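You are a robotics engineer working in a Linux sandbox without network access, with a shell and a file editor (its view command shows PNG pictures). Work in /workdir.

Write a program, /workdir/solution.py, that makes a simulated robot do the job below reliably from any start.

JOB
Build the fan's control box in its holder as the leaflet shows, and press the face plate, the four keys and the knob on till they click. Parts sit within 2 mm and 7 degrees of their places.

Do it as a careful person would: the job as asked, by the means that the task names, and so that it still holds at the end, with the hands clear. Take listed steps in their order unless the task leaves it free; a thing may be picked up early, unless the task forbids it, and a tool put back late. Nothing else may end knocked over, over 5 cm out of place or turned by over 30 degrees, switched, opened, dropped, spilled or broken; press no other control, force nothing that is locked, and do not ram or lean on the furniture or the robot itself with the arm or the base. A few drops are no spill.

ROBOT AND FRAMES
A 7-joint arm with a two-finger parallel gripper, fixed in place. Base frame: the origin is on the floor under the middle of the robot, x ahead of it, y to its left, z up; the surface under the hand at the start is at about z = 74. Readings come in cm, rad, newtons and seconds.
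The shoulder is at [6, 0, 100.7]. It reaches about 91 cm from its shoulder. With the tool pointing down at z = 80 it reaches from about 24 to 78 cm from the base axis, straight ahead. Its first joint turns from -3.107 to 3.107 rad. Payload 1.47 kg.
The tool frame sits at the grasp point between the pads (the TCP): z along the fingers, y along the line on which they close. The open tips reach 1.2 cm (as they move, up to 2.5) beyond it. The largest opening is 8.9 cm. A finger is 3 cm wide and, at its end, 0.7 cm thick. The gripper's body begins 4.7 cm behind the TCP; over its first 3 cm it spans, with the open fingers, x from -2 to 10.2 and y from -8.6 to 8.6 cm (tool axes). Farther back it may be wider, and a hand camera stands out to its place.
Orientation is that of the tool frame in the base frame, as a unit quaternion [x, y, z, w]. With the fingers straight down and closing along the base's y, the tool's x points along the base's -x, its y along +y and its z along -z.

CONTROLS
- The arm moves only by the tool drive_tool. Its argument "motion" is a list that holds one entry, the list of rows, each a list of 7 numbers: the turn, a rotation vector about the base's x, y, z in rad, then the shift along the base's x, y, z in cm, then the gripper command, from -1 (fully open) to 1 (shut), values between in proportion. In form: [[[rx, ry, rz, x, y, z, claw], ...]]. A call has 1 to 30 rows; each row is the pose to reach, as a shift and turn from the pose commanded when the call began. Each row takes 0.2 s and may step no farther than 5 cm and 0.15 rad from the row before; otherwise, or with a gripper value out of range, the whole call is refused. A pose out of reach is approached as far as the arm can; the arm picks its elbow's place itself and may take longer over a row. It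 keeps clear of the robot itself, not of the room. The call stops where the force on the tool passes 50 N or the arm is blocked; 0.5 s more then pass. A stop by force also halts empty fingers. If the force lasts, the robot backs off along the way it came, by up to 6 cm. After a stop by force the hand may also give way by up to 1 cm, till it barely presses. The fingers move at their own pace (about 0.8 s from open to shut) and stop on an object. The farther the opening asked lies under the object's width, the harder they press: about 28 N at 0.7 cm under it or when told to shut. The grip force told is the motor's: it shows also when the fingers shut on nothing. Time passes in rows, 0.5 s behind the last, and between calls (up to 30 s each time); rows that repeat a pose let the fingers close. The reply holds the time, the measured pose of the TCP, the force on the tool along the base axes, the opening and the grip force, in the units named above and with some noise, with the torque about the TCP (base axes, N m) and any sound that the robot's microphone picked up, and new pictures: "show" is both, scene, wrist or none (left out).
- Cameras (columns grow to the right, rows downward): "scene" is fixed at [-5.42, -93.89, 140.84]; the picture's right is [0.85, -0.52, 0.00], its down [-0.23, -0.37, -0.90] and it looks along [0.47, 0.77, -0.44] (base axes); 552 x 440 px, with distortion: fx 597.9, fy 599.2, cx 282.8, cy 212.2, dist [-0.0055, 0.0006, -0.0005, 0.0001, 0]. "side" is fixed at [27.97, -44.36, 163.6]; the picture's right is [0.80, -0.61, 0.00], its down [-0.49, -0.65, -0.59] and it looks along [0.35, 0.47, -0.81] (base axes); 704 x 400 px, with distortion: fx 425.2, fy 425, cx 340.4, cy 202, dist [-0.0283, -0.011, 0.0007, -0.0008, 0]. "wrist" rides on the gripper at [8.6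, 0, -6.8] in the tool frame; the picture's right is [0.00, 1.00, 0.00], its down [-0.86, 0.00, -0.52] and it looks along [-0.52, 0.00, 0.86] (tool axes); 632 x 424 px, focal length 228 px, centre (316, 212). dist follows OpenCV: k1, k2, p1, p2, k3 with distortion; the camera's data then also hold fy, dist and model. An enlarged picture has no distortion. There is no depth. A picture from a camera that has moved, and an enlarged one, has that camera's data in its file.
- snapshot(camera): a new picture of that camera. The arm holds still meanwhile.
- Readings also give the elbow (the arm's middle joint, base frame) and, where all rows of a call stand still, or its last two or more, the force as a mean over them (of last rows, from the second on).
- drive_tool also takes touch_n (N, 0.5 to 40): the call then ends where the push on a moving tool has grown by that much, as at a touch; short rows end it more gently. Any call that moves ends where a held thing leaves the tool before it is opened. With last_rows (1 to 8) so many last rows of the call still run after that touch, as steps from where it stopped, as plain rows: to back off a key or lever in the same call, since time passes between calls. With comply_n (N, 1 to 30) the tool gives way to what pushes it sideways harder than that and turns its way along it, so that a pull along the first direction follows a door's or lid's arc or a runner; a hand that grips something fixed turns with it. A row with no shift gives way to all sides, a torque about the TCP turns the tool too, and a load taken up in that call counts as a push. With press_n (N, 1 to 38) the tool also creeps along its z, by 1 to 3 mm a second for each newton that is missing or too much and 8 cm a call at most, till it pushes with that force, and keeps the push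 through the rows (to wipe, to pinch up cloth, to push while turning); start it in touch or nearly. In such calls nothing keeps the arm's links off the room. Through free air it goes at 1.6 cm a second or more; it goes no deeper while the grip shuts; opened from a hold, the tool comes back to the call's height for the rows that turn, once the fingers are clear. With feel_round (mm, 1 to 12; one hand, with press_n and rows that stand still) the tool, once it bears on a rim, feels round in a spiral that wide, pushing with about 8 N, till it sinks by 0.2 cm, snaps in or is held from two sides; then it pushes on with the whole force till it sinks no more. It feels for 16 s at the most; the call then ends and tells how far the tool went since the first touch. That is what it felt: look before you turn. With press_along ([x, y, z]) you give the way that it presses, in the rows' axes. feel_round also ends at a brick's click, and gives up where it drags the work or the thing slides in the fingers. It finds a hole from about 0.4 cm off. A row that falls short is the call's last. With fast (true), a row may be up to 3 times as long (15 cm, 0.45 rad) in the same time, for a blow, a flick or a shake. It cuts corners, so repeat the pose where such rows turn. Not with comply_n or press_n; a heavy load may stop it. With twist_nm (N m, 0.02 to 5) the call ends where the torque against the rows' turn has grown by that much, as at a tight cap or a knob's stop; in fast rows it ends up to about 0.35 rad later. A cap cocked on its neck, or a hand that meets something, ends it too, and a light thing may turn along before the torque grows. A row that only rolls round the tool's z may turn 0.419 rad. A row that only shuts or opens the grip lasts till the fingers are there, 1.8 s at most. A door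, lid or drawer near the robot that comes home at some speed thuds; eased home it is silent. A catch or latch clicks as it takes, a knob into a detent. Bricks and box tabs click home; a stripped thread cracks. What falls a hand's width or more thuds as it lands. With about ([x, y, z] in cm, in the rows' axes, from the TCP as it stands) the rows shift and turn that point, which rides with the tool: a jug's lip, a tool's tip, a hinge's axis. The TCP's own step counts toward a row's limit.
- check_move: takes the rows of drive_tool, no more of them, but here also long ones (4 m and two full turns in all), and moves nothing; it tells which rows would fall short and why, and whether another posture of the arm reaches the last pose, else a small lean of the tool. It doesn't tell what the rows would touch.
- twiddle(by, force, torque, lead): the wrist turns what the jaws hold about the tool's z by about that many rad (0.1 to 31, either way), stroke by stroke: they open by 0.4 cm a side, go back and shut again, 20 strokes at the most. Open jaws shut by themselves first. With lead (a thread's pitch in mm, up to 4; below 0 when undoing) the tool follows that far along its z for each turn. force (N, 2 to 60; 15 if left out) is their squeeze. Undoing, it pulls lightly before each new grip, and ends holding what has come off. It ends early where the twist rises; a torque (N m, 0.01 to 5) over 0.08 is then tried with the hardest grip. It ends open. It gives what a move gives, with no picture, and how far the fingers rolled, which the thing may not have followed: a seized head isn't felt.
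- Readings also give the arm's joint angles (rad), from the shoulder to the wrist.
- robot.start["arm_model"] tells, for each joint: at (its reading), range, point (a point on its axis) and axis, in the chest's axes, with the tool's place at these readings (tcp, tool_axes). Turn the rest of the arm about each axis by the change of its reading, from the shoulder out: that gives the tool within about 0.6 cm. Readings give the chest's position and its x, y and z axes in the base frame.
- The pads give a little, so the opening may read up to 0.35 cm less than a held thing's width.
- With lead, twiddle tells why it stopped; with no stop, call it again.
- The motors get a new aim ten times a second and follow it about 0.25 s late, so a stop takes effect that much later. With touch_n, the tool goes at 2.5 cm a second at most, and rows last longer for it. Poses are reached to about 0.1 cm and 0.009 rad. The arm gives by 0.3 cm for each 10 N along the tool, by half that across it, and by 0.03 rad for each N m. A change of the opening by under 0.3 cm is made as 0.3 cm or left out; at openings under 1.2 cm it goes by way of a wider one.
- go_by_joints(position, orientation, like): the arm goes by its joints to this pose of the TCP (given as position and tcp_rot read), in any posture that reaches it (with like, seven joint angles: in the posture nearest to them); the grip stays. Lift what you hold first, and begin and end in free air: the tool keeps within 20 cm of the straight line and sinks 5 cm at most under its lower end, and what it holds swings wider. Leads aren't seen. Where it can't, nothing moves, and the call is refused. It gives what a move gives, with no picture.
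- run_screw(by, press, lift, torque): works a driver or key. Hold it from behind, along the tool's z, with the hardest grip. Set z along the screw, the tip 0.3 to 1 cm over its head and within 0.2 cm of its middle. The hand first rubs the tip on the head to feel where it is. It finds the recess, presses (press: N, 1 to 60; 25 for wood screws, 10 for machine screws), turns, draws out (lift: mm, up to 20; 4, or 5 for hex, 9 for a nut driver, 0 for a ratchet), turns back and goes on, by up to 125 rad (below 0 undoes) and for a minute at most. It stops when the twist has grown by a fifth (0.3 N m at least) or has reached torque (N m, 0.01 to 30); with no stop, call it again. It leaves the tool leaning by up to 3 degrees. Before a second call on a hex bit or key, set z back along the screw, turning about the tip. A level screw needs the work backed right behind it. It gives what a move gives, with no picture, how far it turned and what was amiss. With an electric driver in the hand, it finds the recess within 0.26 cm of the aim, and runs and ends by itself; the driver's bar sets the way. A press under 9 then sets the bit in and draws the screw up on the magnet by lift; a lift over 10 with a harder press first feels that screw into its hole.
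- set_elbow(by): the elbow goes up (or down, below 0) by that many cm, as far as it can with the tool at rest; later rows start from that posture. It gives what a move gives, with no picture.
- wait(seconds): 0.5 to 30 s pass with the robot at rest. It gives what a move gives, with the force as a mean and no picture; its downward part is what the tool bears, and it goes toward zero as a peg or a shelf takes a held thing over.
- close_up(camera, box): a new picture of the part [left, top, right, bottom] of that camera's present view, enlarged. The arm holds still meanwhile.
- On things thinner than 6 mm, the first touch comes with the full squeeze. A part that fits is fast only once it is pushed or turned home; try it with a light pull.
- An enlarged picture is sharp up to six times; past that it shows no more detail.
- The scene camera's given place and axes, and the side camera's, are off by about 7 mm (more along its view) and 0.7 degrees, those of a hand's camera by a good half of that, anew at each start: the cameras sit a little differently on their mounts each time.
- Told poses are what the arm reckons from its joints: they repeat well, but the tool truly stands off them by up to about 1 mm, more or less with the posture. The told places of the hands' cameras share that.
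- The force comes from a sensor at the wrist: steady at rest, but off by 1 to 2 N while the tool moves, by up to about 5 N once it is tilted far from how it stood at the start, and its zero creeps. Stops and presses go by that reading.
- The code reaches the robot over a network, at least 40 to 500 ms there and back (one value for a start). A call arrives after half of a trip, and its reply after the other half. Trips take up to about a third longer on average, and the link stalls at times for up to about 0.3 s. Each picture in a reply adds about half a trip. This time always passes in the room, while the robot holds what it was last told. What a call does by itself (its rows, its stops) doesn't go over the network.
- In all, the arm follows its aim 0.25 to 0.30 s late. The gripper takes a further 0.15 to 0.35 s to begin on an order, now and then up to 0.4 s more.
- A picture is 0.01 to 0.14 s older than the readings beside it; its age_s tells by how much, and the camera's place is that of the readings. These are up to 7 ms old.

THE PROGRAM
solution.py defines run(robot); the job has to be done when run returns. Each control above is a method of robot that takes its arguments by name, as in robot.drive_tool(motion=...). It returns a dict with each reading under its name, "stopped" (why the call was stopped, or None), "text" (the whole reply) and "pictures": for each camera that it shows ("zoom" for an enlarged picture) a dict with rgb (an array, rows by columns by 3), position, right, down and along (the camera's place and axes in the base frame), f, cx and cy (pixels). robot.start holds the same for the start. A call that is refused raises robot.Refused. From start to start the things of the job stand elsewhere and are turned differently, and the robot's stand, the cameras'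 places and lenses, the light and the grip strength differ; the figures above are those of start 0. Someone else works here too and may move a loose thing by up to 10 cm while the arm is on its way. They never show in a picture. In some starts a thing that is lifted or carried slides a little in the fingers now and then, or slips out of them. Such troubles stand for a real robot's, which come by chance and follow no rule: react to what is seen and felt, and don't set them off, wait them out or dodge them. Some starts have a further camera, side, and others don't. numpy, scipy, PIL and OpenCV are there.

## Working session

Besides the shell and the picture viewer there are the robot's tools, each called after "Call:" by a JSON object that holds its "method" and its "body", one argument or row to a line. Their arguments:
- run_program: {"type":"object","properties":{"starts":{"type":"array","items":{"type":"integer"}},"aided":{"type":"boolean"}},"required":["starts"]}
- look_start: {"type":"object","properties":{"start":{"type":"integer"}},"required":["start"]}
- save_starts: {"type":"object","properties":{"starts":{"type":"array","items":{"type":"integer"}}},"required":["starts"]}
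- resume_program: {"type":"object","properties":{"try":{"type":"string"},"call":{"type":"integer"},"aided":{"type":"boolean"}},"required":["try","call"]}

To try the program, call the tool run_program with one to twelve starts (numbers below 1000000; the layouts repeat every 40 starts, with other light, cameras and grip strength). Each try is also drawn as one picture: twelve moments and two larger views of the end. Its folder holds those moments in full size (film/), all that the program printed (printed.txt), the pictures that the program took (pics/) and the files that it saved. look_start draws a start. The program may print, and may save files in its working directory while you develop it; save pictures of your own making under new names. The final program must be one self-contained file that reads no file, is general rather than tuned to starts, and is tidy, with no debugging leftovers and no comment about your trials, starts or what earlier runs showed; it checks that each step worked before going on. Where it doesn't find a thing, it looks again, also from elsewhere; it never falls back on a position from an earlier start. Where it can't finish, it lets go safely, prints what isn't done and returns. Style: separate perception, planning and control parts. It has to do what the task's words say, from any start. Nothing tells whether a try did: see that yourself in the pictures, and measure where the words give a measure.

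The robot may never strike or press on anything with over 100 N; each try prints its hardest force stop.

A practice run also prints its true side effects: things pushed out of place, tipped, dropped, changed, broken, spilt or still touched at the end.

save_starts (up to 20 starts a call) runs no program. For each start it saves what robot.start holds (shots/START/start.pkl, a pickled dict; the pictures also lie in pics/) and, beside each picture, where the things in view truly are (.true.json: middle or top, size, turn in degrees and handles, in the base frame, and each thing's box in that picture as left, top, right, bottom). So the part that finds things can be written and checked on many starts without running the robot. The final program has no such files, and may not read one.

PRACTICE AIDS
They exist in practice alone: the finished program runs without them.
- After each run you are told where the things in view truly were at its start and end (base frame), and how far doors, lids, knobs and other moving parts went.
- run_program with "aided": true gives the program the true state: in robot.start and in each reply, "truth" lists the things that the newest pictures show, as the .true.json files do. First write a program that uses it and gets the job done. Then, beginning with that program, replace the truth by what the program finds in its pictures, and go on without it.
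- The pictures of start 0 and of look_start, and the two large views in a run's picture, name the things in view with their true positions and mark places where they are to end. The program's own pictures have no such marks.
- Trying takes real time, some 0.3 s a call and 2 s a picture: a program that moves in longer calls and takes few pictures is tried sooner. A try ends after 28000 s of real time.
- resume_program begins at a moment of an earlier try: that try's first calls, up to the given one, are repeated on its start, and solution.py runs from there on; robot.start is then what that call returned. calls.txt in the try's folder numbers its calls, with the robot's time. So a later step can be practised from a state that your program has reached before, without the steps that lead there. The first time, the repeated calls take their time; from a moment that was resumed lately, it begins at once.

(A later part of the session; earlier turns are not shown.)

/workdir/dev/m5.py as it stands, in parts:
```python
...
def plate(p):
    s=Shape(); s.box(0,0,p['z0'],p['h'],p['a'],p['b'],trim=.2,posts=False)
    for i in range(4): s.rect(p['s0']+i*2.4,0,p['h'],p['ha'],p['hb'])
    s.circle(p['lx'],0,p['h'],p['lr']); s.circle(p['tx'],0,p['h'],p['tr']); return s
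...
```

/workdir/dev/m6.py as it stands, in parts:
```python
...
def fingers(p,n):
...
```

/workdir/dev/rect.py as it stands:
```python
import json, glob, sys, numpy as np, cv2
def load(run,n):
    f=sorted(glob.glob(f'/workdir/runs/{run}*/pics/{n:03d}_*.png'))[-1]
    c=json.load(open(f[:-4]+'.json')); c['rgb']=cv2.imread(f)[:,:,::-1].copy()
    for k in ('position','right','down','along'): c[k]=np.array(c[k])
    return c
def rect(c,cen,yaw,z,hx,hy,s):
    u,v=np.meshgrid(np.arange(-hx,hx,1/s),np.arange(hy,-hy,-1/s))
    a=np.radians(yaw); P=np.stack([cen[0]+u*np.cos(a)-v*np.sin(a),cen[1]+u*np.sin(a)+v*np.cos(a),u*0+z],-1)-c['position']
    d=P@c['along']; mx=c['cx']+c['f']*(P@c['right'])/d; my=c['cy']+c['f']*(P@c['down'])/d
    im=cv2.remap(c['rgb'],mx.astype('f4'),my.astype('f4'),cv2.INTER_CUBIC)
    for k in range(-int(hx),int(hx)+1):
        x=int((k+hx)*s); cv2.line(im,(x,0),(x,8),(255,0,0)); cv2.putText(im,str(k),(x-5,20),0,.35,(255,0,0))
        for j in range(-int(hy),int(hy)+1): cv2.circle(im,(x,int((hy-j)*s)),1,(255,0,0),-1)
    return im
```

View /workdir/v/m.png

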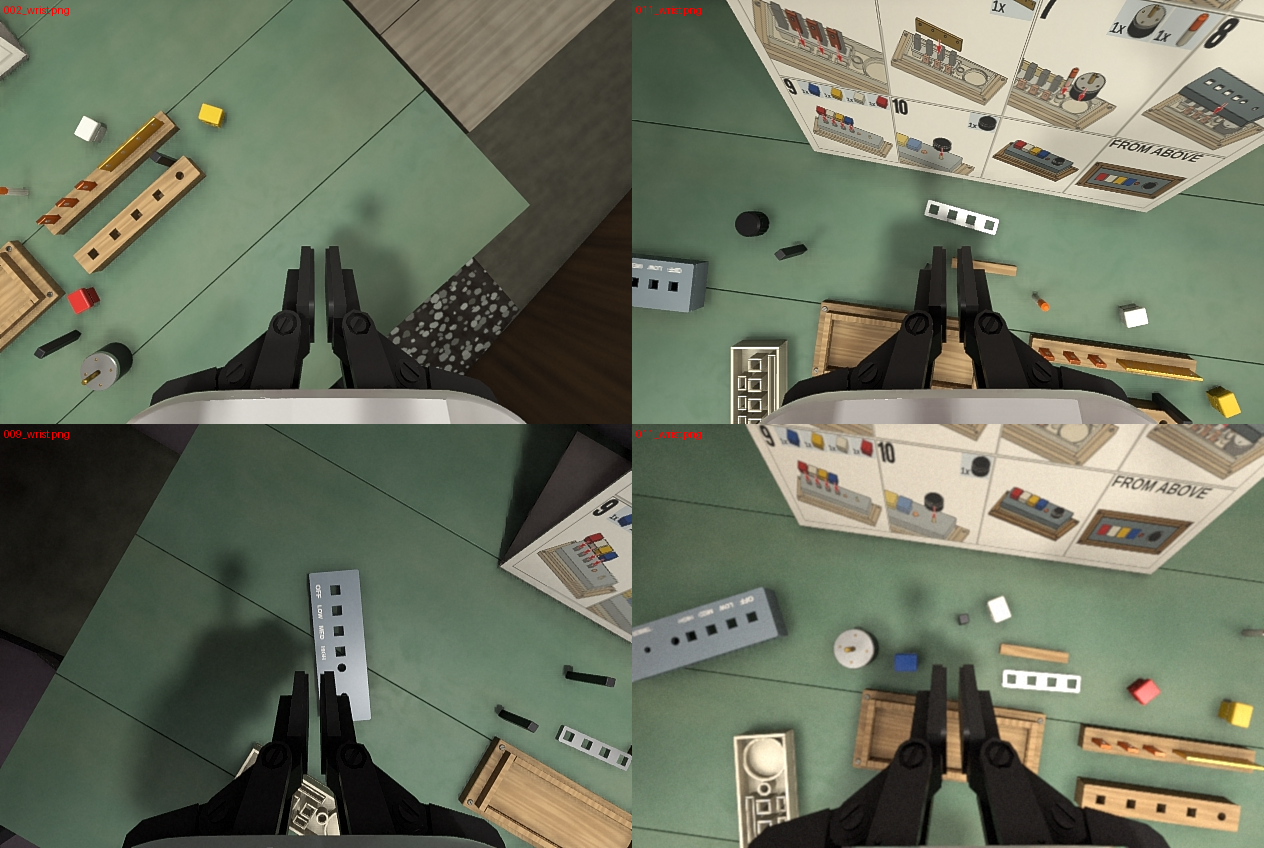

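```bash
cd /workdir/dev; cat > col.py <<'E'
import numpy as np, cv2, json, glob, collections
from rect import load
D=collections.defaultdict(list)
def do(c,things,hold):
    im=cv2.GaussianBlur(c['rgb'].astype('f4'),(0,0),.7)+3; L=np.log(im); a=L[...,0]-L[...,1]; b=L[...,2]-L[...,1]
    m=(a<-.12)&(b<-.05)&(b>-.45)&(im[...,1]>50); a0,b0,g0=np.median(a[m]),np.median(b[m]),np.median(im[...,1][m])
    D['ref'].append((a0,b0,g0))
    def samp(name,P):
        q=np.array(P)-c['position']; d=q@c['along']; u=int(round(c['cx']+c['f']*(q@c['right'])/d)); v=int(round(c['cy']+c['f']*(q@c['down'])/d))
        if 5<u<626 and 5<v<385 and not(v>240 and abs(u-316)<(35+max(0,v-300)*1.6 if SURV else 300)):
            D[name].append((a[v,u]-a0,b[v,u]-b0,im[v,u].max()/g0))
    for t in things:
        x,y,z=t['centre']; n=t['name']; w=np.radians(t['yaw']); R=lambda u,v:(x+u*np.cos(w)-v*np.sin(w),y+u*np.sin(w)+v*np.cos(w))
        if 'key' in n and 'stem' not in n: samp(n,(x,y,75.4))
        if 'stem' in n: samp(n,(x,y,76)); samp('stemtop',(x,y,77.9))
        if 'lamp' in n: samp(n,(x,y,76.7))
        if 'timer' in n: samp(n,(x-1.2,y+1,76.2)); samp(n,(x+1.2,y-1,76.2))
        if 'plate' in n:
            for u in(-6,0,6): samp(n,(*R(u,1.7),75.7))
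        if 'case' in n:
            for u in(-6.6,-3,0,5.8): samp(n,(*R(u,0),75))
        if 'latch' in n:
            for u in(-2.4,0,2.4): samp(n,(*R(u,0),z+.1))
        if 'rail' in n:
            samp(n,(x,y,76.2)); samp('copper',(x,y+10.3,76.3))
            for u in (-7,0,7): samp('wood',(x-2.5,y+30.3+u,75))
    for u in range(20,620,60):
        for v in (30,100,170):
            if a[v,u]<-.03 and b[v,u]<-.02 and b[v,u]>-.5: D['table'].append((a[v,u]-a0,b[v,u]-b0,im[v,u].max()/g0))
for s in range(20):
    th=json.load(open(f'../shots/{s}/pics/000_wrist.true.json'))['things']
    SURV=False; c=json.load(open(f'../shots/{s}/pics/000_wrist.json')); c['rgb']=cv2.imread(f'../shots/{s}/pics/000_wrist.png')[:,:,::-1]; do(c,th,0)
    SURV=True
    for f in sorted(glob.glob(f'../runs/009_start{s}/pics/*wrist.png'))[1:]:
        c=json.load(open(f[:-4]+'.json')); c['rgb']=cv2.imread(f)[:,:,::-1]; do(c,th,0)
np.set_printoptions(precision=2,suppress=True)
for k,v in D.items():
    p=np.percentile(np.array(v),[2,15,50,85,98],axis=0).T; print(f'{k[:14]:14}',len(v),'a',p[0],'b',p[1],'v',p[2])
E
python3 col.py
```

```text
ref            60 a [-0.25 -0.22 -0.17 -0.15 -0.14] b [-0.26 -0.22 -0.2  -0.17 -0.15] v [ 93.66 114.27 134.68 146.81 155.6 ]
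cream switch c 122 a [0.18 0.22 0.24 0.26 0.29] b [-0.09 -0.02  0.03  0.06  0.12] v [0.57 0.79 1.12 1.72 1.99]
orange pilot l 23 a [-0.02  0.01  0.61  0.82  0.93] b [-1.06 -0.75 -0.41 -0.02  0.02] v [0.87 1.02 1.37 1.72 1.79]
clockwork time 49 a [0.05 0.17 0.19 0.22 0.27] b [0.01 0.12 0.15 0.18 0.19] v [0.62 0.83 1.43 1.85 2.11]
yellow push ke 26 a [0.03 0.17 0.28 0.32 0.35] b [-1.1  -0.93 -0.7  -0.4  -0.04] v [0.98 1.26 1.74 1.92 2.12]
table          1336 a [-0.06 -0.03  0.    0.04  0.1 ] b [-0.04 -0.02 -0.    0.02  0.05] v [0.58 0.81 0.99 1.15 1.34]
black key stem 91 a [-0.06 -0.03  0.02  0.15  0.29] b [-0.11 -0.05  0.    0.07  0.18] v [0.21 0.23 0.31 0.72 1.1 ]
stemtop        84 a [-0.04  0.    0.12  0.19  0.33] b [-0.1  -0.01  0.1   0.19  0.22] v [0.24 0.4  0.69 1.05 1.45]
brass contact  30 a [-0.01  0.14  0.33  0.57  0.59] b [-1.18 -1.07 -0.45 -0.05 -0.01] v [0.84 0.88 1.03 1.55 1.71]
red push key   28 a [-0.01  0.65  1.14  1.37  1.39] b [0.   0.06 0.11 0.15 0.18] v [0.89 1.46 1.67 1.86 2.13]
copper         27 a [0.   0.06 0.54 0.7  0.84] b [-0.6  -0.36 -0.22 -0.02 -0.  ] v [0.9  0.96 1.1  1.3  1.86]
steel latch ba 73 a [0.   0.16 0.19 0.21 0.24] b [-0.03  0.13  0.16  0.18  0.21] v [0.5  0.9  1.18 1.88 2.25]
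wood           96 a [0.34 0.36 0.38 0.4  0.42] b [-0.18 -0.17 -0.15 -0.12 -0.1 ] v [1.06 1.33 1.5  1.67 2.01]
white push key 25 a [-0.03  0.09  0.18  0.21  0.22] b [-0.02  0.08  0.17  0.2   0.25] v [1.02 1.43 1.85 2.03 2.45]
grey face plat 55 a [0.08 0.1  0.11 0.12 0.15] b [0.21 0.22 0.23 0.23 0.24] v [0.94 1.08 1.24 1.51 1.82]
```

```bash
cd /workdir
cat > src/10_geometry.py <<'E'
"""Builds the fan control box in its holder, in the order of the leaflet.

The file has five parts: geometry and part models, perception, planning, control, and the job.
Lengths are in cm, angles in rad, poses are 4 x 4 matrices.  A part's own frame has its origin in
the middle of its underside, z up and x along its length (in the box: towards the timer).
"""
import copy
from dataclasses import dataclass, field
from functools import lru_cache

import cv2
import numpy as np
from scipy.spatial.transform import Rotation

# ======================================================================================
# Geometry and part models
# ======================================================================================

DEG = np.pi / 180
UP = np.array([0.0, 0.0, 1.0])
inv = np.linalg.inv


def shift(x=0.0, y=0.0, z=0.0):
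    pose = np.eye(4)
    pose[:3, 3] = x, y, z
    return pose


def turn(x=0.0, y=0.0, z=0.0):
    """The pose of a rotation vector."""
    pose = np.eye(4)
    pose[:3, :3] = cv2.Rodrigues(np.array([x, y, z], float))[0]
    return pose


def place(x, y, z, yaw):
    return shift(x, y, z) @ turn(z=yaw)


def apply(pose, points):
    return np.asarray(points, float) @ pose[:3, :3].T + pose[:3, 3]


def nudged(pose, step, pivot):
    """The pose shifted by step[:3] and turned by step[3:] about a point of its own."""
    centre = apply(pose, pivot)
    return shift(*(centre + step[:3])) @ turn(*step[3:]) @ shift(*-centre) @ pose


def rotation_of(pose):
    return Rotation.from_matrix(pose[:3, :3]).as_rotvec()


def yaw_of(pose):
    return np.arctan2(pose[1, 0], pose[0, 0])


def tilt_of(pose):
    return np.arccos(np.clip(pose[2, 2], -1, 1))


def wrap(angle, period=2 * np.pi):
    return (angle + period / 2) % period - period / 2


def ramp(value, zero, one):
    return np.clip((value - zero) / (one - zero), 0, 1)


def corners(low, high):
    return np.array([[x, y, z] for x in (low[0], high[0]) for y in (low[1], high[1])
                     for z in (low[2], high[2])], float)


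class Shape:
    """A rigid thing: the edges that a camera sees of it and the convex solids that it fills."""

    def __init__(self):
        self.lines = []       # sharp edges, as pairs of points
        self.cylinders = []   # upright cylinders, whose outline depends on the viewpoint
        self.cushions = []    # boxes with rounded edges, likewise
        self.solids = []      # rows (nx, ny, nz, d): inside is n . p <= d
        self.bounds = []      # (low, high) corners of each solid

    def line(self, start, end):
        self.lines.append((start, end))

    def loop(self, points, trim=0.0):
        points = np.array(points, float)
        for start, end in zip(points, np.roll(points, -1, 0)):
            cut = (end - start) / np.linalg.norm(end - start) * trim
            self.line(start + cut, end - cut)

    def rect(self, x, y, z, length, width, trim=0.0):
        self.loop([(x + i * length / 2, y + j * width / 2, z)
                   for i, j in ((-1, -1), (1, -1), (1, 1), (-1, 1))], trim)

    def circle(self, x, y, z, radius):
        angles = np.linspace(0, 2 * np.pi, 32 if radius > 1 else 16, endpoint=False)
        radius *= 1 + (np.pi / len(angles)) ** 2 / 3
        self.loop([(x + radius * np.cos(a), y + radius * np.sin(a), z) for a in angles])

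    def solid(self, x, y, bottom, top, length, width):
        low = np.array([x - length / 2, y - width / 2, bottom])
        high = np.array([x + length / 2, y + width / 2, top])
        self.solids.append(np.column_stack([np.vstack([np.eye(3), -np.eye(3)]), np.r_[high, -low]]))
        self.bounds.append((low, high))

    def walls(self, x, y, bottom, top, length, width, thickness):
        for side in (-1, 1):
            self.solid(x + side * (length - thickness) / 2, y, bottom, top, thickness, width)
            self.solid(x, y + side * (width - thickness) / 2, bottom, top, length, thickness)

    def box(self, x, y, bottom, top, length, width, trim=0.0):
        """A box with sharp edges, or with rounded upright corners if trim is given."""
        self.rect(x, y, bottom, length, width, trim)
        self.rect(x, y, top, length, width, trim)
        self.solid(x, y, bottom, top, length, width)
        if not trim:
            for corner in corners(*self.bounds[-1])[::2]:
                self.line(corner, corner + (top - bottom) * UP)

    def cushion(self, bottom, top, length, width, radius):
        self.cushions.append((np.array([0, 0, (bottom + top) / 2]),
                              np.array([length, width, top - bottom]) / 2 - radius, radius))
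        gap = 0.35 * radius
        self.solid(0, 0, bottom + gap, top - gap, length - 2 * gap, width - 2 * gap)
        self.bounds[-1] = (np.array([-length / 2, -width / 2, bottom]), np.array([length / 2, width / 2, top]))

    def cylinder(self, bottom, top, radius):
        self.circle(0, 0, bottom, radius)
        self.circle(0, 0, top, radius)
        self.cylinders.append((bottom, top, radius))
        sides = [(np.cos(a), np.sin(a), 0, 0.98 * radius) for a in np.arange(16) * np.pi / 8]
        self.solids.append(np.array(sides + [(0, 0, 1, top), (0, 0, -1, -bottom)]))
        self.bounds.append((np.array([-radius, -radius, bottom]), np.array([radius, radius, top])))

    def done(self):
        self.lines = np.array(self.lines, float).reshape(-1, 2, 3)
        self.low = np.min([low for low, _ in self.bounds], 0)
        self.high = np.max([high for _, high in self.bounds], 0)
        self.size = self.high - self.low
        self.middle = (self.low + self.high) / 2
        self.corners = corners(self.low, self.high)
        return self

    def edges(self, eye):
        """All edges as seen from eye (in the shape's frame), hidden ones included."""
        outline = []
        for bottom, top, radius in self.cylinders:
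            distance = np.hypot(eye[0], eye[1])
            if distance > radius:
                for side in (-1, 1):
                    angle = np.arctan2(eye[1], eye[0]) + side * np.arccos(radius / distance)
                    x, y = radius * np.cos(angle), radius * np.sin(angle)
                    outline.append(((x, y, bottom), (x, y, top)))
        for centre, half, radius in self.cushions:
            for axis in range(3):
                along, first, second = np.roll(np.eye(3), -axis, 0)
                for a, b in ((first, second), (first, -second), (-first, second), (-first, -second)):
                    middle = centre + (a + b) * half
                    if (a @ (eye - middle)) * (b @ (eye - middle)) < 0:
                        out = a * abs(b @ (eye - middle)) + b * abs(a @ (eye - middle))
                        middle = middle + radius * out / np.linalg.norm(out)
                        outline.append((middle - along * half, middle + along * half))
        return np.concatenate([self.lines, np.array(outline, float).reshape(-1, 2, 3)])

    def hides(self, eye, points):
        """Which of the points lie behind one of the solids, seen from eye."""
        hidden = np.zeros(len(points), bool)
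        rays = points - eye
        for faces in self.solids:
            slope = rays @ faces[:, :3].T
            slope[np.abs(slope) < 1e-9] = 1e-9
            reach = (faces[:, 3] - 0.005 - faces[:, :3] @ eye) / slope
            enter = np.where(slope < 0, reach, 0).max(1)
            leave = np.where(slope > 0, reach, 1).min(1)
            hidden |= np.maximum(enter, 0) < np.minimum(leave, 1)
        return hidden

    def distance(self, points):
        """Signed distance of the points from the solids (never more than the true one)."""
        nearest = np.full(len(points), np.inf)
        for faces in self.solids:
            beyond = points @ faces[:, :3].T - faces[:, 3]
            gap = beyond.max(1)
            if len(faces) == 6:
                gap = np.where(gap > 0, np.linalg.norm(np.maximum(beyond, 0), axis=1), gap)
            nearest = np.minimum(nearest, gap)
        return nearest

    def skin(self, spacing):
        """Points all over the solids' surfaces; larger solids get them farther apart."""
        points = []
        for low, high in self.bounds:
            step = max(spacing, np.max(high - low) / 14)
            axes = [np.linspace(a, b, int(np.ceil((b - a) / step)) + 1) for a, b in zip(low, high)]
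            grid = np.stack(np.meshgrid(*axes), -1).reshape(-1, 3)
            points.append(grid[(np.isclose(grid, low) | np.isclose(grid, high)).any(1)])
        return np.concatenate(points)


# Places in the case's frame.
STEM_X = (0.6, -1.8, -4.2, -6.6)
LAMP_X, TIMER_X = 2.5, 5.8
CONTACT_Y, RAIL_Y = -1.8, 1.75
CASE_FLOOR, CASE_TOP = 0.4, 1.6
HOLDER_FLOOR = 1.0
# Places of the contacts and the rail along their rack, and the depth of its slots.
RACK_CONTACT_X, RACK_RAIL_X, RACK_FLOOR = (-8.5, -5.5, -2.5), 4.8, 0.38


def case_shape():
    shape = Shape()
    shape.rect(0, 0, 0, 17.6, 5.8)
    shape.rect(0, 0, CASE_TOP, 17.6, 5.8)
    shape.rect(0, 0, CASE_TOP, 17.05, 5.25)
    shape.walls(0, 0, 0, CASE_TOP, 17.6, 5.8, 0.275)
    shape.solid(0, 0, 0, CASE_FLOOR, 17.6, 5.8)
    sockets = [(x, 0, 1.6, 1.562, 1.562, 0.248) for x in STEM_X]
    sockets += [(x, CONTACT_Y, 1.3, 1.682, 0.982, 0.207) for x in STEM_X[:3]]
    sockets += [(-3, RAIL_Y, 1.0, 9.27, 0.89, 0.204)]
    for x, y, top, length, width, wall in sockets:
        shape.rect(x, y, top, length, width, 0.15)
        shape.rect(x, y, top, length - 2 * wall + 0.205, width - 2 * wall + 0.205, 0.15)
        shape.rect(x, y, top - 0.142, length - 2 * wall, width - 2 * wall, 0.1)
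        shape.walls(x, y, 0, top - 0.05, length, width, wall - 0.07)
    for x, top, radii in ((LAMP_X, 1.4, (0.718, 0.577)), (TIMER_X, 1.08, (2.533, 2.361))):
        for radius in radii:
            shape.circle(x, 0, top, radius)
    return shape.done()


def holder_shape():
    shape = Shape()
    shape.cushion(0, HOLDER_FLOOR, 21.6, 9.2, 0.15)
    shape.rect(0, 0, 1.78, 19.33, 7.52)
    shape.rect(0, 0, 1.78, 18.01, 6.21)
    shape.rect(0, 0, HOLDER_FLOOR, 19.33, 7.52)
    shape.rect(0, 0, HOLDER_FLOOR, 17.72, 5.92)
    shape.walls(0, 0, HOLDER_FLOOR, 1.55, 19.33, 7.52, 0.8)
    shape.walls(0, 0, 1.55, 1.78, 19.33, 7.52, 0.655)
    for x in (-10.2, 10.2):
        for y in (-3.8, 3.8):
            shape.circle(x, y, 1.02, 0.37)
    return shape.done()


def plate_shape():
    shape = Shape()
    shape.box(0, 0, 0, 1.7, 17.6, 5.8, 0.25)
    for x in STEM_X:
        shape.rect(x, 0, 1.7, 1.146, 1.146)
    shape.circle(LAMP_X, 0, 1.7, 0.51)
    shape.circle(TIMER_X, 0, 1.7, 0.376)
    return shape.done()


def bar_shape():
    shape = Shape()
    shape.box(0, 0, 0, 0.4, 9.2, 2.0, 0.25)
    for x in STEM_X:
        shape.rect(x + 3, 0, 0.4, 1.24, 1.16)
    return shape.done()


def timer_shape():
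    shape = Shape()
    shape.cylinder(0, 2.22, 2.2)
    shape.cylinder(2.3, 4.0, 0.3)
    shape.circle(0, 0, 4.1, 0.215)
    return shape.done()


def lamp_shape():
    shape = Shape()
    shape.cylinder(0, 3.15, 0.45)
    shape.circle(0, 0, 2.03, 0.45)
    shape.circle(0, 0, 3.4, 0.21)
    shape.solid(0, 0, 3.15, 3.4, 0.3, 0.3)
    return shape.done()


def knob_shape():
    shape = Shape()
    shape.cylinder(0, 1.3, 1.545)
    shape.circle(0, 0, 1.5, 1.355)
    shape.solid(0, 0, 1.3, 1.5, 1.9, 1.9)
    return shape.done()


def key_shape():
    shape = Shape()
    shape.box(0, 0, 0, 0.9, 1.93, 1.98)
    shape.cushion(0.85, 1.48, 2.0, 2.6, 0.18)
    return shape.done()


def plain_shape(length, width, height, radius):
    shape = Shape()
    shape.cushion(0, height, length, width, radius)
    return shape.done()


def leaflet_shape():
    """The board leans back from its lower edge, which is the x axis; its foot lies behind it."""
    shape = Shape()
    shape.solid(0, 7, 0, 26.5, 43, 14)
    shape.solids[0] = np.vstack([shape.solids[0], (0, -np.cos(27 * DEG), np.sin(27 * DEG), 0)])
    return shape.done()


SHAPES = {
    'case': case_shape(), 'plate': plate_shape(), 'bar': bar_shape(), 'timer': timer_shape(),
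    'lamp': lamp_shape(), 'knob': knob_shape(), 'key': key_shape(),
    'stem': plain_shape(1.0, 1.0, 4.0, 0.08),
    'contact': plain_shape(1.2, 0.42, 2.3, 0.06),
    'rail': plain_shape(8.8, 0.3, 2.3, 0.05),
    'holder': holder_shape(), 'leaflet': leaflet_shape(),
    'contact rack': plain_shape(20.0, 2.6, 1.1, 0.05),
    'spare rack': plain_shape(18.0, 3.0, 1.6, 0.05),
    'block': plain_shape(8.0, 1.1, 0.87, 0.05),
}
# The turn about its z after which a part looks and fits the same (0: any turn).
SYMMETRY = {'case': 2 * np.pi, 'plate': 2 * np.pi, 'stem': np.pi / 2, 'timer': 0, 'lamp': 0, 'knob': 0}

TOOL_DOWN = turn(y=np.pi)
CAMERA_IN_TOOL = shift(8.64, 0, -6.74) @ turn(y=-np.arcsin(0.5168)) @ turn(z=np.pi / 2)
WIDEST = 8.89


def tip_reach(gap):
    """How far the finger tips stand beyond the TCP; they swing forward as they close."""
    return np.interp(gap, (0, 1.3, 2.2, 3.6, 4.4, 5.3, 6.2, 7.08, 8.0, 8.89),
                     (2.46, 2.5, 2.5, 2.44, 2.36, 2.22, 2.05, 1.82, 1.54, 1.21))


@lru_cache(maxsize=64)
def hand_shape(gap):
    """Fingers, links, body and camera in the tool frame, with the finger edges the camera sees."""
    shape = Shape()
    tip = tip_reach(gap)
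    for side in (-1, 1):
        pad, back = side * gap / 2, side * (gap / 2 + 0.7)
        shape.solid(0, side * (gap / 2 + 0.1), tip - 4.2, tip - 0.1, 2.96, 0.2)
        shape.solid(0, side * (gap / 2 + 0.45), tip - 4.2, tip, 3.2, 0.5)
        shape.solid(0, side * (gap / 2 + 1.05), tip - 4.2, tip - 0.85, 1.7, 0.72)
        shape.solid(0, side * (gap / 2 + 1.2), -4.7, tip - 3.6, 3.0, 2.0)
        shape.solid(0, side * (gap / 2 + 2.9), -7.5, tip - 5.2, 2.0, 4.0)
        shape.line((1.375, pad + side * 0.2, tip), (1.375, back, tip))
        shape.line((1.59, back, tip - 0.5), (1.59, back, tip - 3.6))
        shape.line((1.2, pad, tip - 0.13), (-1.2, pad, tip - 0.13))
        shape.line((-1.46, pad, tip - 0.5), (-1.46, pad, tip - 3.0))
        shape.line((0.785, back + side * 0.69, tip - 1.2), (0.785, back + side * 0.69, tip - 3.4))
    shape.solid(-0.2, 0, -17, -4.7, 7.5, 10.5)
    shape.solid(0, 0, -32, -17, 10, 10)
    shape.done()
    shape.body = np.concatenate([shape.skin(0.25), plain_shape(7.0, 4.2, 5.2, 0.1).skin(0.7) + (7, 0, -10)])
    return shape


@dataclass(eq=False)
class Thing:
    """Something on the table, and what is known about it."""
    kind: str
    tint: str
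    pose: np.ndarray = None
    exact: bool = False       # the pose comes from a close look, not just from the survey
    built_in: bool = False
    views: list = field(default_factory=list)

    @property
    def shape(self):
        return SHAPES[self.kind]

    @property
    def name(self):
        return f'{self.tint} key' if self.kind == 'key' else self.kind

    @property
    def symmetry(self):
        return SYMMETRY.get(self.kind, np.pi)

    @property
    def centre(self):
        return apply(self.pose, self.shape.middle)


E
cat > src/20_fitting.py <<'E'
# ======================================================================================
# Perception: pictures, and fitting the models to their edges
# ======================================================================================

class View:
    """A picture of the wrist camera.  mount is how the camera sits off its told place."""

    def __init__(self, picture, gap, mount):
        self.rgb = np.asarray(picture['rgb'])
        self.f = picture['f']
        self.centre = np.array([picture['cx'], picture['cy']])
        self.size = np.array(self.rgb.shape[1::-1])
        self.told = shift(*picture['position'])
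        axes = np.column_stack([picture['right'], picture['down'], picture['along']])
        self.told[:3, :3] = Rotation.from_matrix(axes).as_matrix()
        self.tool = self.told @ inv(CAMERA_IN_TOOL)
        self.hand = hand_shape(round(gap, 1))
        self.mount = mount
        self.cache = {}

    @property
    def camera(self):
        return self.told @ self.mount

    def in_hand(self):
        """The same picture, with the tool frame as its world."""
        view = copy.copy(self)
        view.told, view.tool = CAMERA_IN_TOOL, np.eye(4)
        return view

    def pixels(self, points):
        """Where points given in the camera's frame show."""
        return self.centre + self.f * points[..., :2] / np.maximum(points[..., 2:], 0.5)

    def project(self, points):
        return self.pixels(apply(inv(self.camera), points))

    def pixel_size(self, point):
        return apply(inv(self.camera), point)[2] / self.f

    def gradients(self, blur):
        if blur not in self.cache:
            tone = cv2.GaussianBlur(np.sqrt(self.rgb.astype(np.float32) + 4), (0, 0), blur)
            gain = blur / 8
            self.cache[blur] = cv2.Sobel(tone, -1, 1, 0, scale=gain), cv2.Sobel(tone, -1, 0, 1, scale=gain)
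        return self.cache[blur]

    def edge_maps(self, scale):
        """For eight directions, how clearly each pixel of the shrunk picture lies on such an edge."""
        if ('maps', scale) not in self.cache:
            small = cv2.resize(np.sqrt(self.rgb.astype(np.float32) + 4), None, fx=1 / scale, fy=1 / scale,
                               interpolation=cv2.INTER_AREA)
            small = cv2.GaussianBlur(small, (0, 0), 0.8)
            gx, gy = cv2.Sobel(small, -1, 1, 0, scale=1 / 8), cv2.Sobel(small, -1, 0, 1, scale=1 / 8)
            across = [np.linalg.norm(gx * np.float32(np.cos(a)) + gy * np.float32(np.sin(a)), axis=2)
                      for a in np.arange(8) * np.pi / 8]
            maps = [np.maximum(across[k] - across[(k + 4) % 8], 0) for k in range(8)]
            self.cache['maps', scale] = np.array([m / (m + 0.25) for m in maps])
        return self.cache['maps', scale]


def visible_edges(view, shape, pose, others=(), spacing=5.0):
    """Points along the shape's visible edges: in its frame, in the picture, and the edges' normals."""
    to_camera = inv(view.camera) @ pose
    eye = inv(to_camera)[:3, 3]
    edges = shape.edges(eye)
    ends = view.pixels(apply(to_camera, edges))
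    run = ends[:, 1] - ends[:, 0]
    length = np.linalg.norm(run, axis=1) + 1e-9
    total = np.cumsum(np.minimum(length, 1500))
    marks = np.arange(spacing / 2, total[-1], spacing)
    which = np.searchsorted(total, marks)
    part = ((total[which] - marks) / np.minimum(length, 1500)[which])[:, None]
    points = edges[which, 0] * part + edges[which, 1] * (1 - part)
    normals = run[which][:, ::-1] * (-1, 1) / length[which, None]
    spots = view.pixels(apply(to_camera, points))
    keep = np.flatnonzero(((spots > 4) & (spots < view.size - 5)).all(1))
    keep = keep[~shape.hides(eye, points[keep])]
    if shape is not view.hand:
        others = [(view.hand, view.tool), *others]
    for other, where in others:
        to_other = inv(where) @ pose
        keep = keep[~other.hides(apply(to_other, eye), apply(to_other, points[keep]))]
    return points[keep], spots[keep], normals[keep]


@dataclass
class Matches:
    """Model points of one view, with the picture's edges found next to them."""
    view: View
    points: np.ndarray
    spots: np.ndarray
    normals: np.ndarray
    weights: np.ndarray
    tried: int

    def misses(self, to_camera):
        return ((self.view.pixels(apply(to_camera, self.points)) - self.spots) * self.normals).sum(1)


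def match_edges(view, shape, pose, others, radius):
    """Looks across each visible model edge, radius pixels either way, for the picture's edge."""
    points, spots, normals = visible_edges(view, shape, pose, others)
    if len(points) == 0:
        return Matches(view, points, spots, normals, np.zeros(0), 0)
    steps = np.arange(-radius - 1, radius + 2)
    grid = (spots[:, None] + steps[:, None] * normals[:, None]).astype(np.float32)
    gx, gy = (cv2.remap(g, grid, None, cv2.INTER_LINEAR) for g in view.gradients(1.1))
    nx, ny = normals[:, 0, None, None], normals[:, 1, None, None]
    across = np.linalg.norm(gx * nx + gy * ny, axis=2)
    along = np.linalg.norm(gx * ny - gy * nx, axis=2)[:, 1:-1]
    here = across[:, 1:-1]
    peaks = (here >= across[:, :-2]) & (here > across[:, 2:]) & (here > 0.07) & (here > 1.5 * along)
    merit = peaks * np.sqrt(here) * np.exp(-2 * (steps[1:-1] / (radius + 1)) ** 2)
    rows, best = np.arange(len(points)), merit.argmax(1)
    left, top, right = (across[rows, best + k] for k in range(3))
    offset = steps[best + 1] + 0.5 * (left - right) / np.minimum(left - 2 * top + right, -1e-9)
    found = merit[rows, best] > 0
    # Neighbouring points share their errors, so a view counts as a few dozen measurements only.
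    noise = 0.4 + 0.008 / view.pixel_size(apply(pose, shape.middle))
    weights = np.minimum(top / 0.3, 1) * min(1, 60 / len(points)) / noise ** 2
    return Matches(view, points[found], (spots + offset[:, None] * normals)[found], normals[found],
                   weights[found], len(points))


def solve(misses, weights, start, sigma, tolerance):
    """Robust least squares for misses(x), with x expected within sigma of zero."""
    base = misses(start)
    slopes = np.column_stack([(misses(start + 1e-5 * axis) - base) / 1e-5 for axis in np.eye(len(start))])
    prior = 1 / np.square(sigma)
    step = np.zeros(len(start))
    for round_ in range(7):
        width = tolerance * (2 if round_ < 2 else 1)
        trust = weights / (1 + ((base + slopes @ step) / width) ** 2) ** 2
        step = -np.linalg.solve(slopes.T @ (slopes * trust[:, None]) + np.diag(prior),
                                slopes.T @ (trust * base) + prior * start)
    return start + step


@dataclass
class Fit:
    pose: np.ndarray
    support: float      # the share of the model's edges that the pictures confirm, in the worst view
    strength: float     # the same over all views, with faint edges counting less


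def assess(shape, pose, views, others=()):
    shares, strengths = [], []
    for view in views:
        allowed = 1.0 + 0.02 / view.pixel_size(apply(pose, shape.middle))
        found = match_edges(view, shape, pose, others, int(allowed) + 2)
        if found.tried >= 12:
            close = np.abs(found.misses(inv(view.camera) @ pose)) < allowed
            shares.append(close.sum() / found.tried)
            strengths.append(found.weights[close].sum() / found.weights.max(initial=1e-9) / found.tried)
    return Fit(pose, min(shares, default=0.0), np.mean(strengths or [0.0]))


def refine(shape, pose, views, sigma, others=(), reach=0.15, expected=None):
    """Fits the pose to the edges within reach (cm) of it; sigma is its spread about the expected pose."""
    expected = pose if expected is None else expected
    state = np.r_[apply(pose, shape.middle) - apply(expected, shape.middle), rotation_of(pose @ inv(expected))]
    for share in (1, 0.7, 0.5, 0.3, 0.2, 0.15):
        radii = [int(np.clip(share * reach / view.pixel_size(apply(pose, shape.middle)), 3, 30)) for view in views]
        found = [match_edges(view, shape, pose, others, radius) for view, radius in zip(views, radii)]
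        if sum(len(m.points) for m in found) < 8:
            break
        to_cameras = [inv(view.camera) for view in views]

        def misses(x):
            moved = nudged(expected, x, shape.middle)
            return np.concatenate([m.misses(to_camera @ moved) for m, to_camera in zip(found, to_cameras)])

        tolerance = np.concatenate([np.full(len(m.points), 0.4 * radius) for m, radius in zip(found, radii)])
        state = solve(misses, np.concatenate([m.weights for m in found]), state, sigma, tolerance)
        pose = nudged(expected, state, shape.middle)
    return assess(shape, pose, views, others)


def scan(shape, poses, views, span, others=(), step=0.07, axes=(0, 1)):
    """Slides each pose over a square of +-span along two axes; gives the best of each, best first."""
    line = np.arange(-round(span / step), round(span / step) + 1) * step
    moves = np.stack(np.meshgrid(line, line), -1).reshape(-1, 2)
    directions = np.eye(3)[list(axes)]
    scales = [max(1, int(round(step / view.pixel_size(apply(poses[0], shape.middle))))) for view in views]
    ranked = []
    for pose in poses:
        total, count = np.zeros(len(moves)), 0
        for view, scale in zip(views, scales):
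            points, spots, normals = visible_edges(view, shape, pose, others, 3.0 * scale)
            if len(points) < 8:
                continue
            thin = slice(None, None, max(1, len(points) // 120))
            world, spots, normals = apply(pose, points[thin]), spots[thin], normals[thin]
            slopes = np.stack([(view.project(world + 0.1 * d) - spots) / 0.1 for d in directions], 1)
            maps = view.edge_maps(scale)
            at = ((spots[:, None] + 0.5 + moves @ slopes) / scale).astype(np.int32)
            bins = np.round(np.arctan2(normals[:, 1], normals[:, 0]) / (np.pi / 8)).astype(int) % 8
            total += maps[bins[:, None], np.clip(at[..., 1], 0, maps.shape[1] - 1),
                          np.clip(at[..., 0], 0, maps.shape[2] - 1)].mean(0)
            count += 1
        best = total.argmax()
        ranked.append((total[best] / max(count, 1), shift(*(moves[best] @ directions)) @ pose))
    ranked.sort(key=lambda entry: -entry[0])
    return [pose for _, pose in ranked]


FLAT = np.array([1, 1, 0.03, 0.002, 0.002, 0.3])     # a thing that rests squarely at a known height
FREE = np.array([1, 1, 0.5, 0.1, 0.1, 0.3])


def calibrate(holder_views, holder_poses, hand_views):
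    """The camera's mount and the holder's pose that agree best with all views of holder and fingers."""
    holder = SHAPES['holder']
    first = holder_poses[0]
    start = place(*first[:3, 3], yaw_of(first))
    sigma = np.array([0.4, 0.4, 0.4, 0.008, 0.008, 0.008, 2, 2, 0.5, 0.001, 0.001, 0.1])
    state = np.zeros(12)

    def unpack(x):
        return shift(*x[:3]) @ turn(*x[3:6]), nudged(start, x[6:], holder.middle)

    def misses(x):
        mount, pose = unpack(x)
        return np.concatenate([m.misses(inv(m.view.told @ mount) @ pose) for m in on_holder]
                              + [m.misses(inv(CAMERA_IN_TOOL @ mount)) for m in on_hand])

    on_holder = [match_edges(view, holder, pose, (), 3) for view, pose in zip(holder_views, holder_poses)]
    on_hand = []
    for tolerance in (30, 10, 3, 1.5):
        state = solve(misses, np.concatenate([m.weights for m in on_holder]), state, sigma, tolerance)
    for radius in (8, 5, 3, 3):
        mount, pose = unpack(state)
        for view in holder_views + hand_views:
            view.mount = mount
        on_holder = [match_edges(view, holder, pose, (), 3) for view in holder_views]
        on_hand = [match_edges(view.in_hand(), view.hand, np.eye(4), (), radius) for view in hand_views]
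        state = solve(misses, np.concatenate([m.weights for m in on_holder + on_hand]), state, sigma, 0.4 * radius)
    return unpack(state)


E
cat > src/30_survey.py <<'E'
# ======================================================================================
# Perception: finding the things on the table by their colour and size
# ======================================================================================

def chroma(rgb):
    """Per pixel: red and blue against green (as logarithms), and the brightness."""
    smooth = cv2.GaussianBlur(rgb.astype(np.float32), (0, 0), 0.8) + 3
    logs = np.log(smooth)
    return logs[..., 0] - logs[..., 1], logs[..., 2] - logs[..., 1], smooth.max(2)


def table_colour(views):
    """The chroma of the green table top, which serves as the white balance."""
    red, blue, bright = np.concatenate([np.reshape(chroma(view.rgb[::3, ::3]), (3, -1)) for view in views], 1)
    green = (red < -0.06) & (blue < -0.05) & (blue > -0.45) & (bright > 50)
    return np.median(red[green]), np.median(blue[green])


def tints(view, table):
    """For each material, how much each pixel looks like it (0 to 1)."""
    red, blue, bright = chroma(view.rgb)
    red, blue = red - table[0], blue - table[1]

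    def near(r, b, inner, outer):
        return ramp(np.hypot(red - r, blue - b), outer, inner)

    green = near(0, 0, 0.08, 0.15)
    lit = bright[green > 0.9]
    level = np.percentile(lit, 60) if len(lit) > 2000 else 125.0
    backdrop = cv2.resize(np.where(green > 0.5, bright, np.minimum(bright, level)), None, fx=0.25, fy=0.25)
    backdrop = cv2.resize(cv2.medianBlur(backdrop.clip(0, 255).astype(np.uint8), 15), tuple(view.size))
    grey = near(0.18, 0.16, 0.09, 0.15)
    black = np.maximum(ramp(bright / np.maximum(backdrop, 0.4 * level), 0.7, 0.5),
                       grey * ramp(bright / level, 0.85, 0.65)) * near(0.1, 0.1, 0.25, 0.35)
    light = ramp(bright / level, 0.3, 0.5)
    return {
        'table': green * (1 - black),
        'black': black,
        'metal': np.maximum(grey, black),
        'steel': grey * light,
        'white': near(0.19, 0.15, 0.1, 0.16) * ramp(bright / np.maximum(backdrop, 1), 0.9, 1.25),
        'cream': near(0.24, 0.03, 0.08, 0.14) * light,
        'paper': near(0.22, 0.08, 0.12, 0.18) * light,
        'grey': near(0.1, 0.24, 0.07, 0.14) * light,
        'wood': near(0.4, -0.17, 0.12, 0.2),
        'red': ramp(red, 0.45, 0.7) * ramp(blue, -0.2, -0.05),
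        'orange': ramp(red, 0.45, 0.6) * ramp(blue, -0.15, -0.3),
        'yellow': ramp(blue, -0.25, -0.4) * ramp(red, 0.55, 0.42),
        'blue': ramp(blue - red, 0.3, 0.5) * ramp(blue, 0.25, 0.4),
    }


def cover(mask, view, points):
    """Clears the mask where the convex hull of the points shows."""
    local = apply(inv(view.camera), points)
    if (local[:, 2] > 0.5).sum() >= 3:
        spots = np.clip(view.pixels(local[local[:, 2] > 0.5]), -5000, 5000)
        cv2.fillConvexPoly(mask, cv2.convexHull(spots.astype(np.int32)), 0)


class Survey:
    """Maps of the table from above, merged from several views, and the search for things in them."""

    CELL = 0.25
    XS, YS = np.arange(16, 104, CELL), np.arange(-64, 76, CELL)

    def __init__(self, views, table, table_z, leaflet=None):
        self.views, self.table_z = views, table_z
        self.tints = [tints(view, table) for view in views]
        self.masks = [self.open_part(view, leaflet) for view in views]
        self.grid = np.stack(np.meshgrid(self.XS, self.YS, [0.0], indexing='ij'), -1)[:, :, 0]
        self.layers, self.lookups = {}, {}
        self.free = (self.blurred(self.layer('table', 0), 3.0) > 0.25).astype(np.float32)

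    @staticmethod
    def open_part(view, leaflet):
        mask = np.ones(view.rgb.shape[:2], np.float32)
        for low, high in view.hand.bounds[:10]:
            cover(mask, view, apply(view.tool, corners(low - 0.25, high + 0.25)))
        cover(mask, view, apply(view.tool, corners((-2, -9, -5.5), (2.2, 9, -4.0))))
        if leaflet is not None:
            face = [(x, 0.51 * z, z) for x in (-21.8, 21.8) for z in np.linspace(0, 26.5, 12)]
            cover(mask, view, apply(leaflet, face + [(x, 16, 0) for x in (-21.8, 21.8)]))
        return mask

    def lookup(self, height):
        """For each view: where the map's cells show at that height, and how much the view counts there."""
        if height not in self.lookups:
            points = self.grid + (self.table_z + height) * UP
            entries = []
            for view, mask in zip(self.views, self.masks):
                spots = view.project(points).astype(np.float32)
                rays = points - view.camera[:3, 3]
                steep = (rays[..., 2] ** 2 / (rays ** 2).sum(-1)) ** 2
                entries.append((spots, cv2.remap(mask, spots, None, cv2.INTER_LINEAR) * steep.astype(np.float32)))
            self.lookups[height] = entries
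        return self.lookups[height]

    def layer(self, tint, height):
        if (tint, height) not in self.layers:
            entries = self.lookup(height)
            total = sum(weight * cv2.remap(maps[tint].astype(np.float32), spots, None, cv2.INTER_LINEAR)
                        for maps, (spots, weight) in zip(self.tints, entries))
            self.layers[tint, height] = total / (sum(weight for _, weight in entries) + 0.01)
        return self.layers[tint, height]

    def blurred(self, layer, width):
        return cv2.GaussianBlur(layer, (0, 0), width / self.CELL)

    def mean_over(self, layer, length, width, yaw, band=None):
        """The layer's mean over a rectangle (a disc if yaw is None), or over a band round it."""
        half = int((np.hypot(length, width) / 2 + (band[1] if band else 0) * 1.5) / self.CELL) + 1
        x, y = np.mgrid[-half:half + 1, -half:half + 1] * self.CELL
        if yaw is None:
            beyond = np.hypot(x, y) - length / 2
        else:
            c, s = np.cos(yaw), np.sin(yaw)
            beyond = np.maximum(np.abs(x * c + y * s) - length / 2, np.abs(y * c - x * s) - width / 2)
        kernel = (beyond > band[0]) & (beyond <= band[1]) if band else ramp(beyond, self.CELL / 2, -self.CELL / 2)
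        return cv2.filter2D(layer, -1, (kernel / kernel.sum()).astype(np.float32))

    def peaks(self, scores, yaws, count, least, apart):
        """The best places in score maps, one map for each yaw: a list of (score, pose)."""
        best, which = np.max(scores, 0) * self.free, np.argmax(scores, 0)
        found = []
        while len(found) < count and best.max() > least:
            i, j = np.unravel_index(best.argmax(), best.shape)
            found.append((best[i, j], place(self.XS[i], self.YS[j], self.table_z, yaws[which[i, j]] or 0.0)))
            best[np.linalg.norm(self.grid - self.grid[i, j], axis=2) < apart] = 0
        return found

    def patches(self, tint, height, length, width=None, count=3, least=0.3):
        """Places of a rectangle (a disc without width) of one tint that ends where it should."""
        layer = self.layer(tint, height)
        yaws = [None] if width is None else list(np.arange(0, 180, 5 if length > 5 else 15) * DEG)
        width = width or length
        scores = [self.mean_over(layer, length, width, yaw) - self.mean_over(layer, length, width, yaw, (0.4, 1.1))
                  for yaw in yaws]
        return self.peaks(scores, yaws, count, least, max(1.5, 0.6 * length))

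    def posts(self, count):
        """Places of upright stems: black all the way up, and thin."""
        layers = [self.layer('black', height) for height in (1.3, 2.2, 3.2)]
        inside = np.mean([self.mean_over(layer, 0.7, 0.7, None) for layer in layers], 0)
        around = np.mean([self.mean_over(layer, 1.0, 1.0, None, (0.5, 1.1)) for layer in layers], 0)
        return self.peaks([inside - around], [None], count, 0.25, 1.5)

    def leaflet(self):
        """The leaflet's pose, from its lower edge: paper behind it, none in front of it or beside it."""
        paper = self.layer('paper', 0)
        yaws = list(np.arange(-150, -29, 3) * DEG)
        scores = []
        for yaw in yaws:
            strip = self.mean_over(paper, 42, 2, yaw)
            behind = np.array([-np.sin(yaw), np.cos(yaw)]) / self.CELL
            front, back = (cv2.warpAffine(strip, np.float32([[1, 0, k * behind[1]], [0, 1, k * behind[0]]]),
                                          strip.shape[::-1]) for k in (1.2, -1.2))
            scores.append(back - front)
        found = self.peaks(scores, yaws, 1, 0.35, 1.0)
        return found[0][1] if found else None

    def claim(self, shape, pose, margin=0.3):
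        """Rules out a thing's footprint for the searches that follow."""
        local = apply(inv(pose), self.grid + apply(pose, shape.middle)[2] * UP)
        self.free[((local > shape.low - margin) & (local < shape.high + margin)).all(-1)] = 0

    def candidates(self, thing):
        """Likely places of a thing that stands the right way up, best first."""
        length, width, height = thing.shape.size
        if thing.kind == 'stem':
            return self.posts(7)
        if thing.kind == 'lamp':
            return self.patches('orange', 2.8, 0.8, least=0.15)
        if thing.kind == 'key':
            return self.patches(thing.tint, 1.3, 2.2)
        if thing.symmetry == 0:
            return self.patches(thing.tint, 2.2 if thing.kind == 'timer' else 1.3, length)
        return self.patches(thing.tint, 0.6 if height < 1 else 1.3, length, width, least=0.2)


E
cat > dev/build.sh <<'E'
#!/bin/bash
cd /workdir; cat src/*.py > solution.py
if [ "$1" == dbg ]; then cat dev/debug.py >> solution.py; fi
python3 -m py_compile solution.py && cp solution.py dev/sol.py
E
chmod +x dev/build.sh; dev/build.sh; cd dev; cat > tsurvey.py <<'E'
from sol import *
import glob, json, sys, time
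def loadview(f,gap=.6,mount=np.eye(4)):
    c=json.load(open(f[:-4]+'.json')); c['rgb']=cv2.imread(f)[:,:,::-1].copy(); return View(c,gap,mount)
def truth(s):
    n={}
    for f in glob.glob(f'../shots/{s}/pics/*.true.json'):
        for t in json.load(open(f))['things']: n[(t['name'],tuple(t['centre']))]=t
    return list(n.values())
if __name__=='__main__':
  ims=[]
  for s in (0,2,4,5):
    t0=time.time()
    V=[loadview(f) for f in sorted(glob.glob(f'../runs/009_start{s}/pics/*wrist.png'))[1:]]
    tab=table_colour(V); S=Survey(V,tab,74); leaf=S.leaflet(); print('start',s,'leaflet',leaf[:2,3],round(yaw_of(leaf)/DEG))
    S=Survey(V,tab,74,leaf); T=truth(s)
    for k,t,n in [('holder','wood',1),('contact rack','wood',1),('spare rack','wood',1),('case','cream',1),('plate','grey',1),('timer','metal',1),('bar','steel',1),('block','wood',1),('knob','black',1),('key','red',1),('key','yellow',1),('key','blue',1),('key','white',1),('lamp','orange',1),('stem','black',4)]:
        th=Thing(k,t); c=S.candidates(th); out=[]
        for sc,p in c:
            e=[np.hypot(*(p[:2,3]-q['centre'][:2])) for q in T if k in q['name'] and (k!='key' or t in q['name'] and 'stem' not in q['name'])]
            out.append(f'{sc:.2f}'+(f'[{min(e):.1f}]' if e else f'({p[0,3]},{p[1,3]},{yaw_of(p)/DEG:.0f})'))
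        print('  ',th.name,*out)
        for sc,p in c[:n]: S.claim(th.shape,p)
    print('time',time.time()-t0)
    ims.append(np.dstack([S.layer('black',2.2),S.layer('table',0)*.5*S.free,S.layer('steel',.6)])[::-1,::-1])
  cv2.imwrite('../v/m.png',(np.vstack([np.hstack(ims[:2]),np.hstack(ims[2:])])[:,:,::-1]*255).clip(0,255).astype('u1'))
E
python3 tsurvey.py
```

```text
start 0 leaflet [83.25  9.75] -90
   holder 0.43(58.5,7.75,105) 0.42(60.0,-17.25,90) 0.25(61.5,20.5,85)
   contact rack 0.75(57.0,-16.75,90) 0.45(64.25,7.5,90) 0.34(63.75,-4.5,85)
   spare rack 0.56(63.25,-16.0,90) 0.43(64.25,6.0,90) 0.37(57.25,-6.25,85)
   case 0.89[0.4] 0.46[89.7] 0.43[43.2]
   plate 0.87[0.2] 0.29[10.4] 0.25[10.8]
   timer 0.79[0.3] 0.55[33.2] 0.47[19.5]
   bar 0.68[0.3] 0.37[64.6] 0.37[48.5]
   block 0.49(65.0,14.75,90) 0.46(65.25,1.5,90) 0.45(61.5,18.25,0)
   knob 0.79(76.0,11.5,0) 0.55(23.75,47.25,0) 0.51(71.5,69.75,0)
   red key 0.85[0.2]
   yellow key 0.84[0.1]
   blue key 0.85(67.0,-4.25,0)
   white key 0.89[0.2] 0.61[47.1] 0.53[44.0]
   lamp 0.92[0.2]
   stem 0.82[0.3] 0.81[0.1] 0.78[0.1] 0.77[0.2] 0.65[39.2] 0.59[38.6] 0.50[39.5]
time 7.5733795166015625
start 2 leaflet [77.   6.5] -93
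   holder 0.42(54.25,4.75,90) 0.41(53.75,-12.25,90) 0.37(54.5,20.75,90)
   contact rack 0.73(51.0,-12.0,90) 0.36(52.0,16.0,90) 0.22(50.5,-24.0,85)
   spare rack 0.47(57.0,-10.5,90) 0.38(52.0,16.0,90) 0.28(51.0,-22.5,90)
   case 0.72[0.8] 0.49[46.3] 0.38[86.3]
   plate 0.82[0.9] 0.24[10.1] 0.23[11.4]
   timer 0.60[1.2] 0.55[31.4] 0.50[38.4]
   bar 0.53[0.5] 0.43[63.4] 0.42[40.8]
   block 0.56(56.75,-20.0,95) 0.45(51.25,18.75,90) 0.39(54.75,22.25,0)
   knob 0.66(68.25,33.25,0) 0.57(19.75,51.0,0) 0.53(20.25,30.25,0)
   red key 0.62[0.6]
   yellow key 0.64[1.5]
   blue key 0.70(46.75,19.75,0)
   white key 0.47[46.4] 0.47[1.4] 0.46[47.4]
   lamp 0.24[0.5] 0.23[1.0] 0.22[2.1]
   stem 0.67[0.6] 0.66[50.7] 0.64[0.4] 0.52[34.5] 0.51[48.7] 0.51[0.6] 0.50[0.9]
time 7.138662338256836
start 4 leaflet [83.25 -1.75] -90
   holder 0.42(59.75,-26.25,90) 0.41(60.0,6.25,95) 0.39(60.5,-10.25,90)
   contact rack 0.44(57.0,0.0,90) 0.30(56.75,-15.0,90) 0.26(56.75,-37.5,90)
   spare rack 0.38(63.75,0.0,90) 0.31(57.0,-15.0,85) 0.27(56.5,-37.5,90)
   case 0.93[0.7] 0.45[91.2] 0.45[89.2]
   plate 0.88[0.5] 0.27[11.1] 0.25[10.1]
   timer 0.75[0.4] 0.47[16.1] 0.40[7.8]
   bar 0.72[0.4] 0.45[61.1] 0.40[62.2]
   block 0.84(72.0,-10.25,90) 0.59(61.0,-12.0,0) 0.52(60.0,8.25,0)
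   knob 0.48(23.5,43.0,0) 0.46(24.5,28.25,0) 0.44(49.25,-38.5,0)
   red key 0.39[0.5]
   yellow key 0.85[0.5]
   blue key 0.92(47.75,-17.0,0)
   white key 0.90[0.5] 0.31[24.4]
   lamp 0.91[0.6]
   stem 0.81[0.9] 0.79[0.4] 0.78[0.8] 0.68[0.4] 0.58[47.1] 0.55[60.8] 0.49[22.1]
time 7.114717721939087
start 5 leaflet [84.25  8.25] -90
   holder 0.48(61.0,16.0,90) 0.47(60.25,-17.0,90) 0.44(61.0,-0.25,90)
   contact rack 0.73(57.25,-17.0,90) 0.43(57.75,4.75,90) 0.39(64.0,-7.0,85)
   spare rack 0.65(63.5,-16.25,90) 0.46(58.0,4.75,90) 0.37(57.5,-6.5,85)
   case 0.86[0.5] 0.44[44.7] 0.39[90.0]
   plate 0.91[0.4] 0.27[10.6] 0.27[10.8]
   timer 0.74[0.3] 0.52[46.7] 0.48[33.9]
   bar 0.82[0.2] 0.49[46.1] 0.42[56.2]
   block 0.84(72.75,-0.5,90) 0.47(57.25,1.25,90) 0.47(61.25,-2.0,0)
   knob 0.58(23.75,47.0,0) 0.57(44.75,-1.75,0) 0.48(24.5,9.25,0)
   red key 0.82[0.1]
   yellow key 0.86[0.2]
   blue key 0.86(69.5,14.0,0)
   white key 0.77[0.5] 0.58[54.0] 0.57[56.2]
   lamp 0.84[0.4]
   stem 0.81[0.4] 0.79[0.2] 0.61[0.3] 0.53[0.2] 0.52[45.4] 0.49[54.6] 0.46[68.3]
time 7.028866529464722
```

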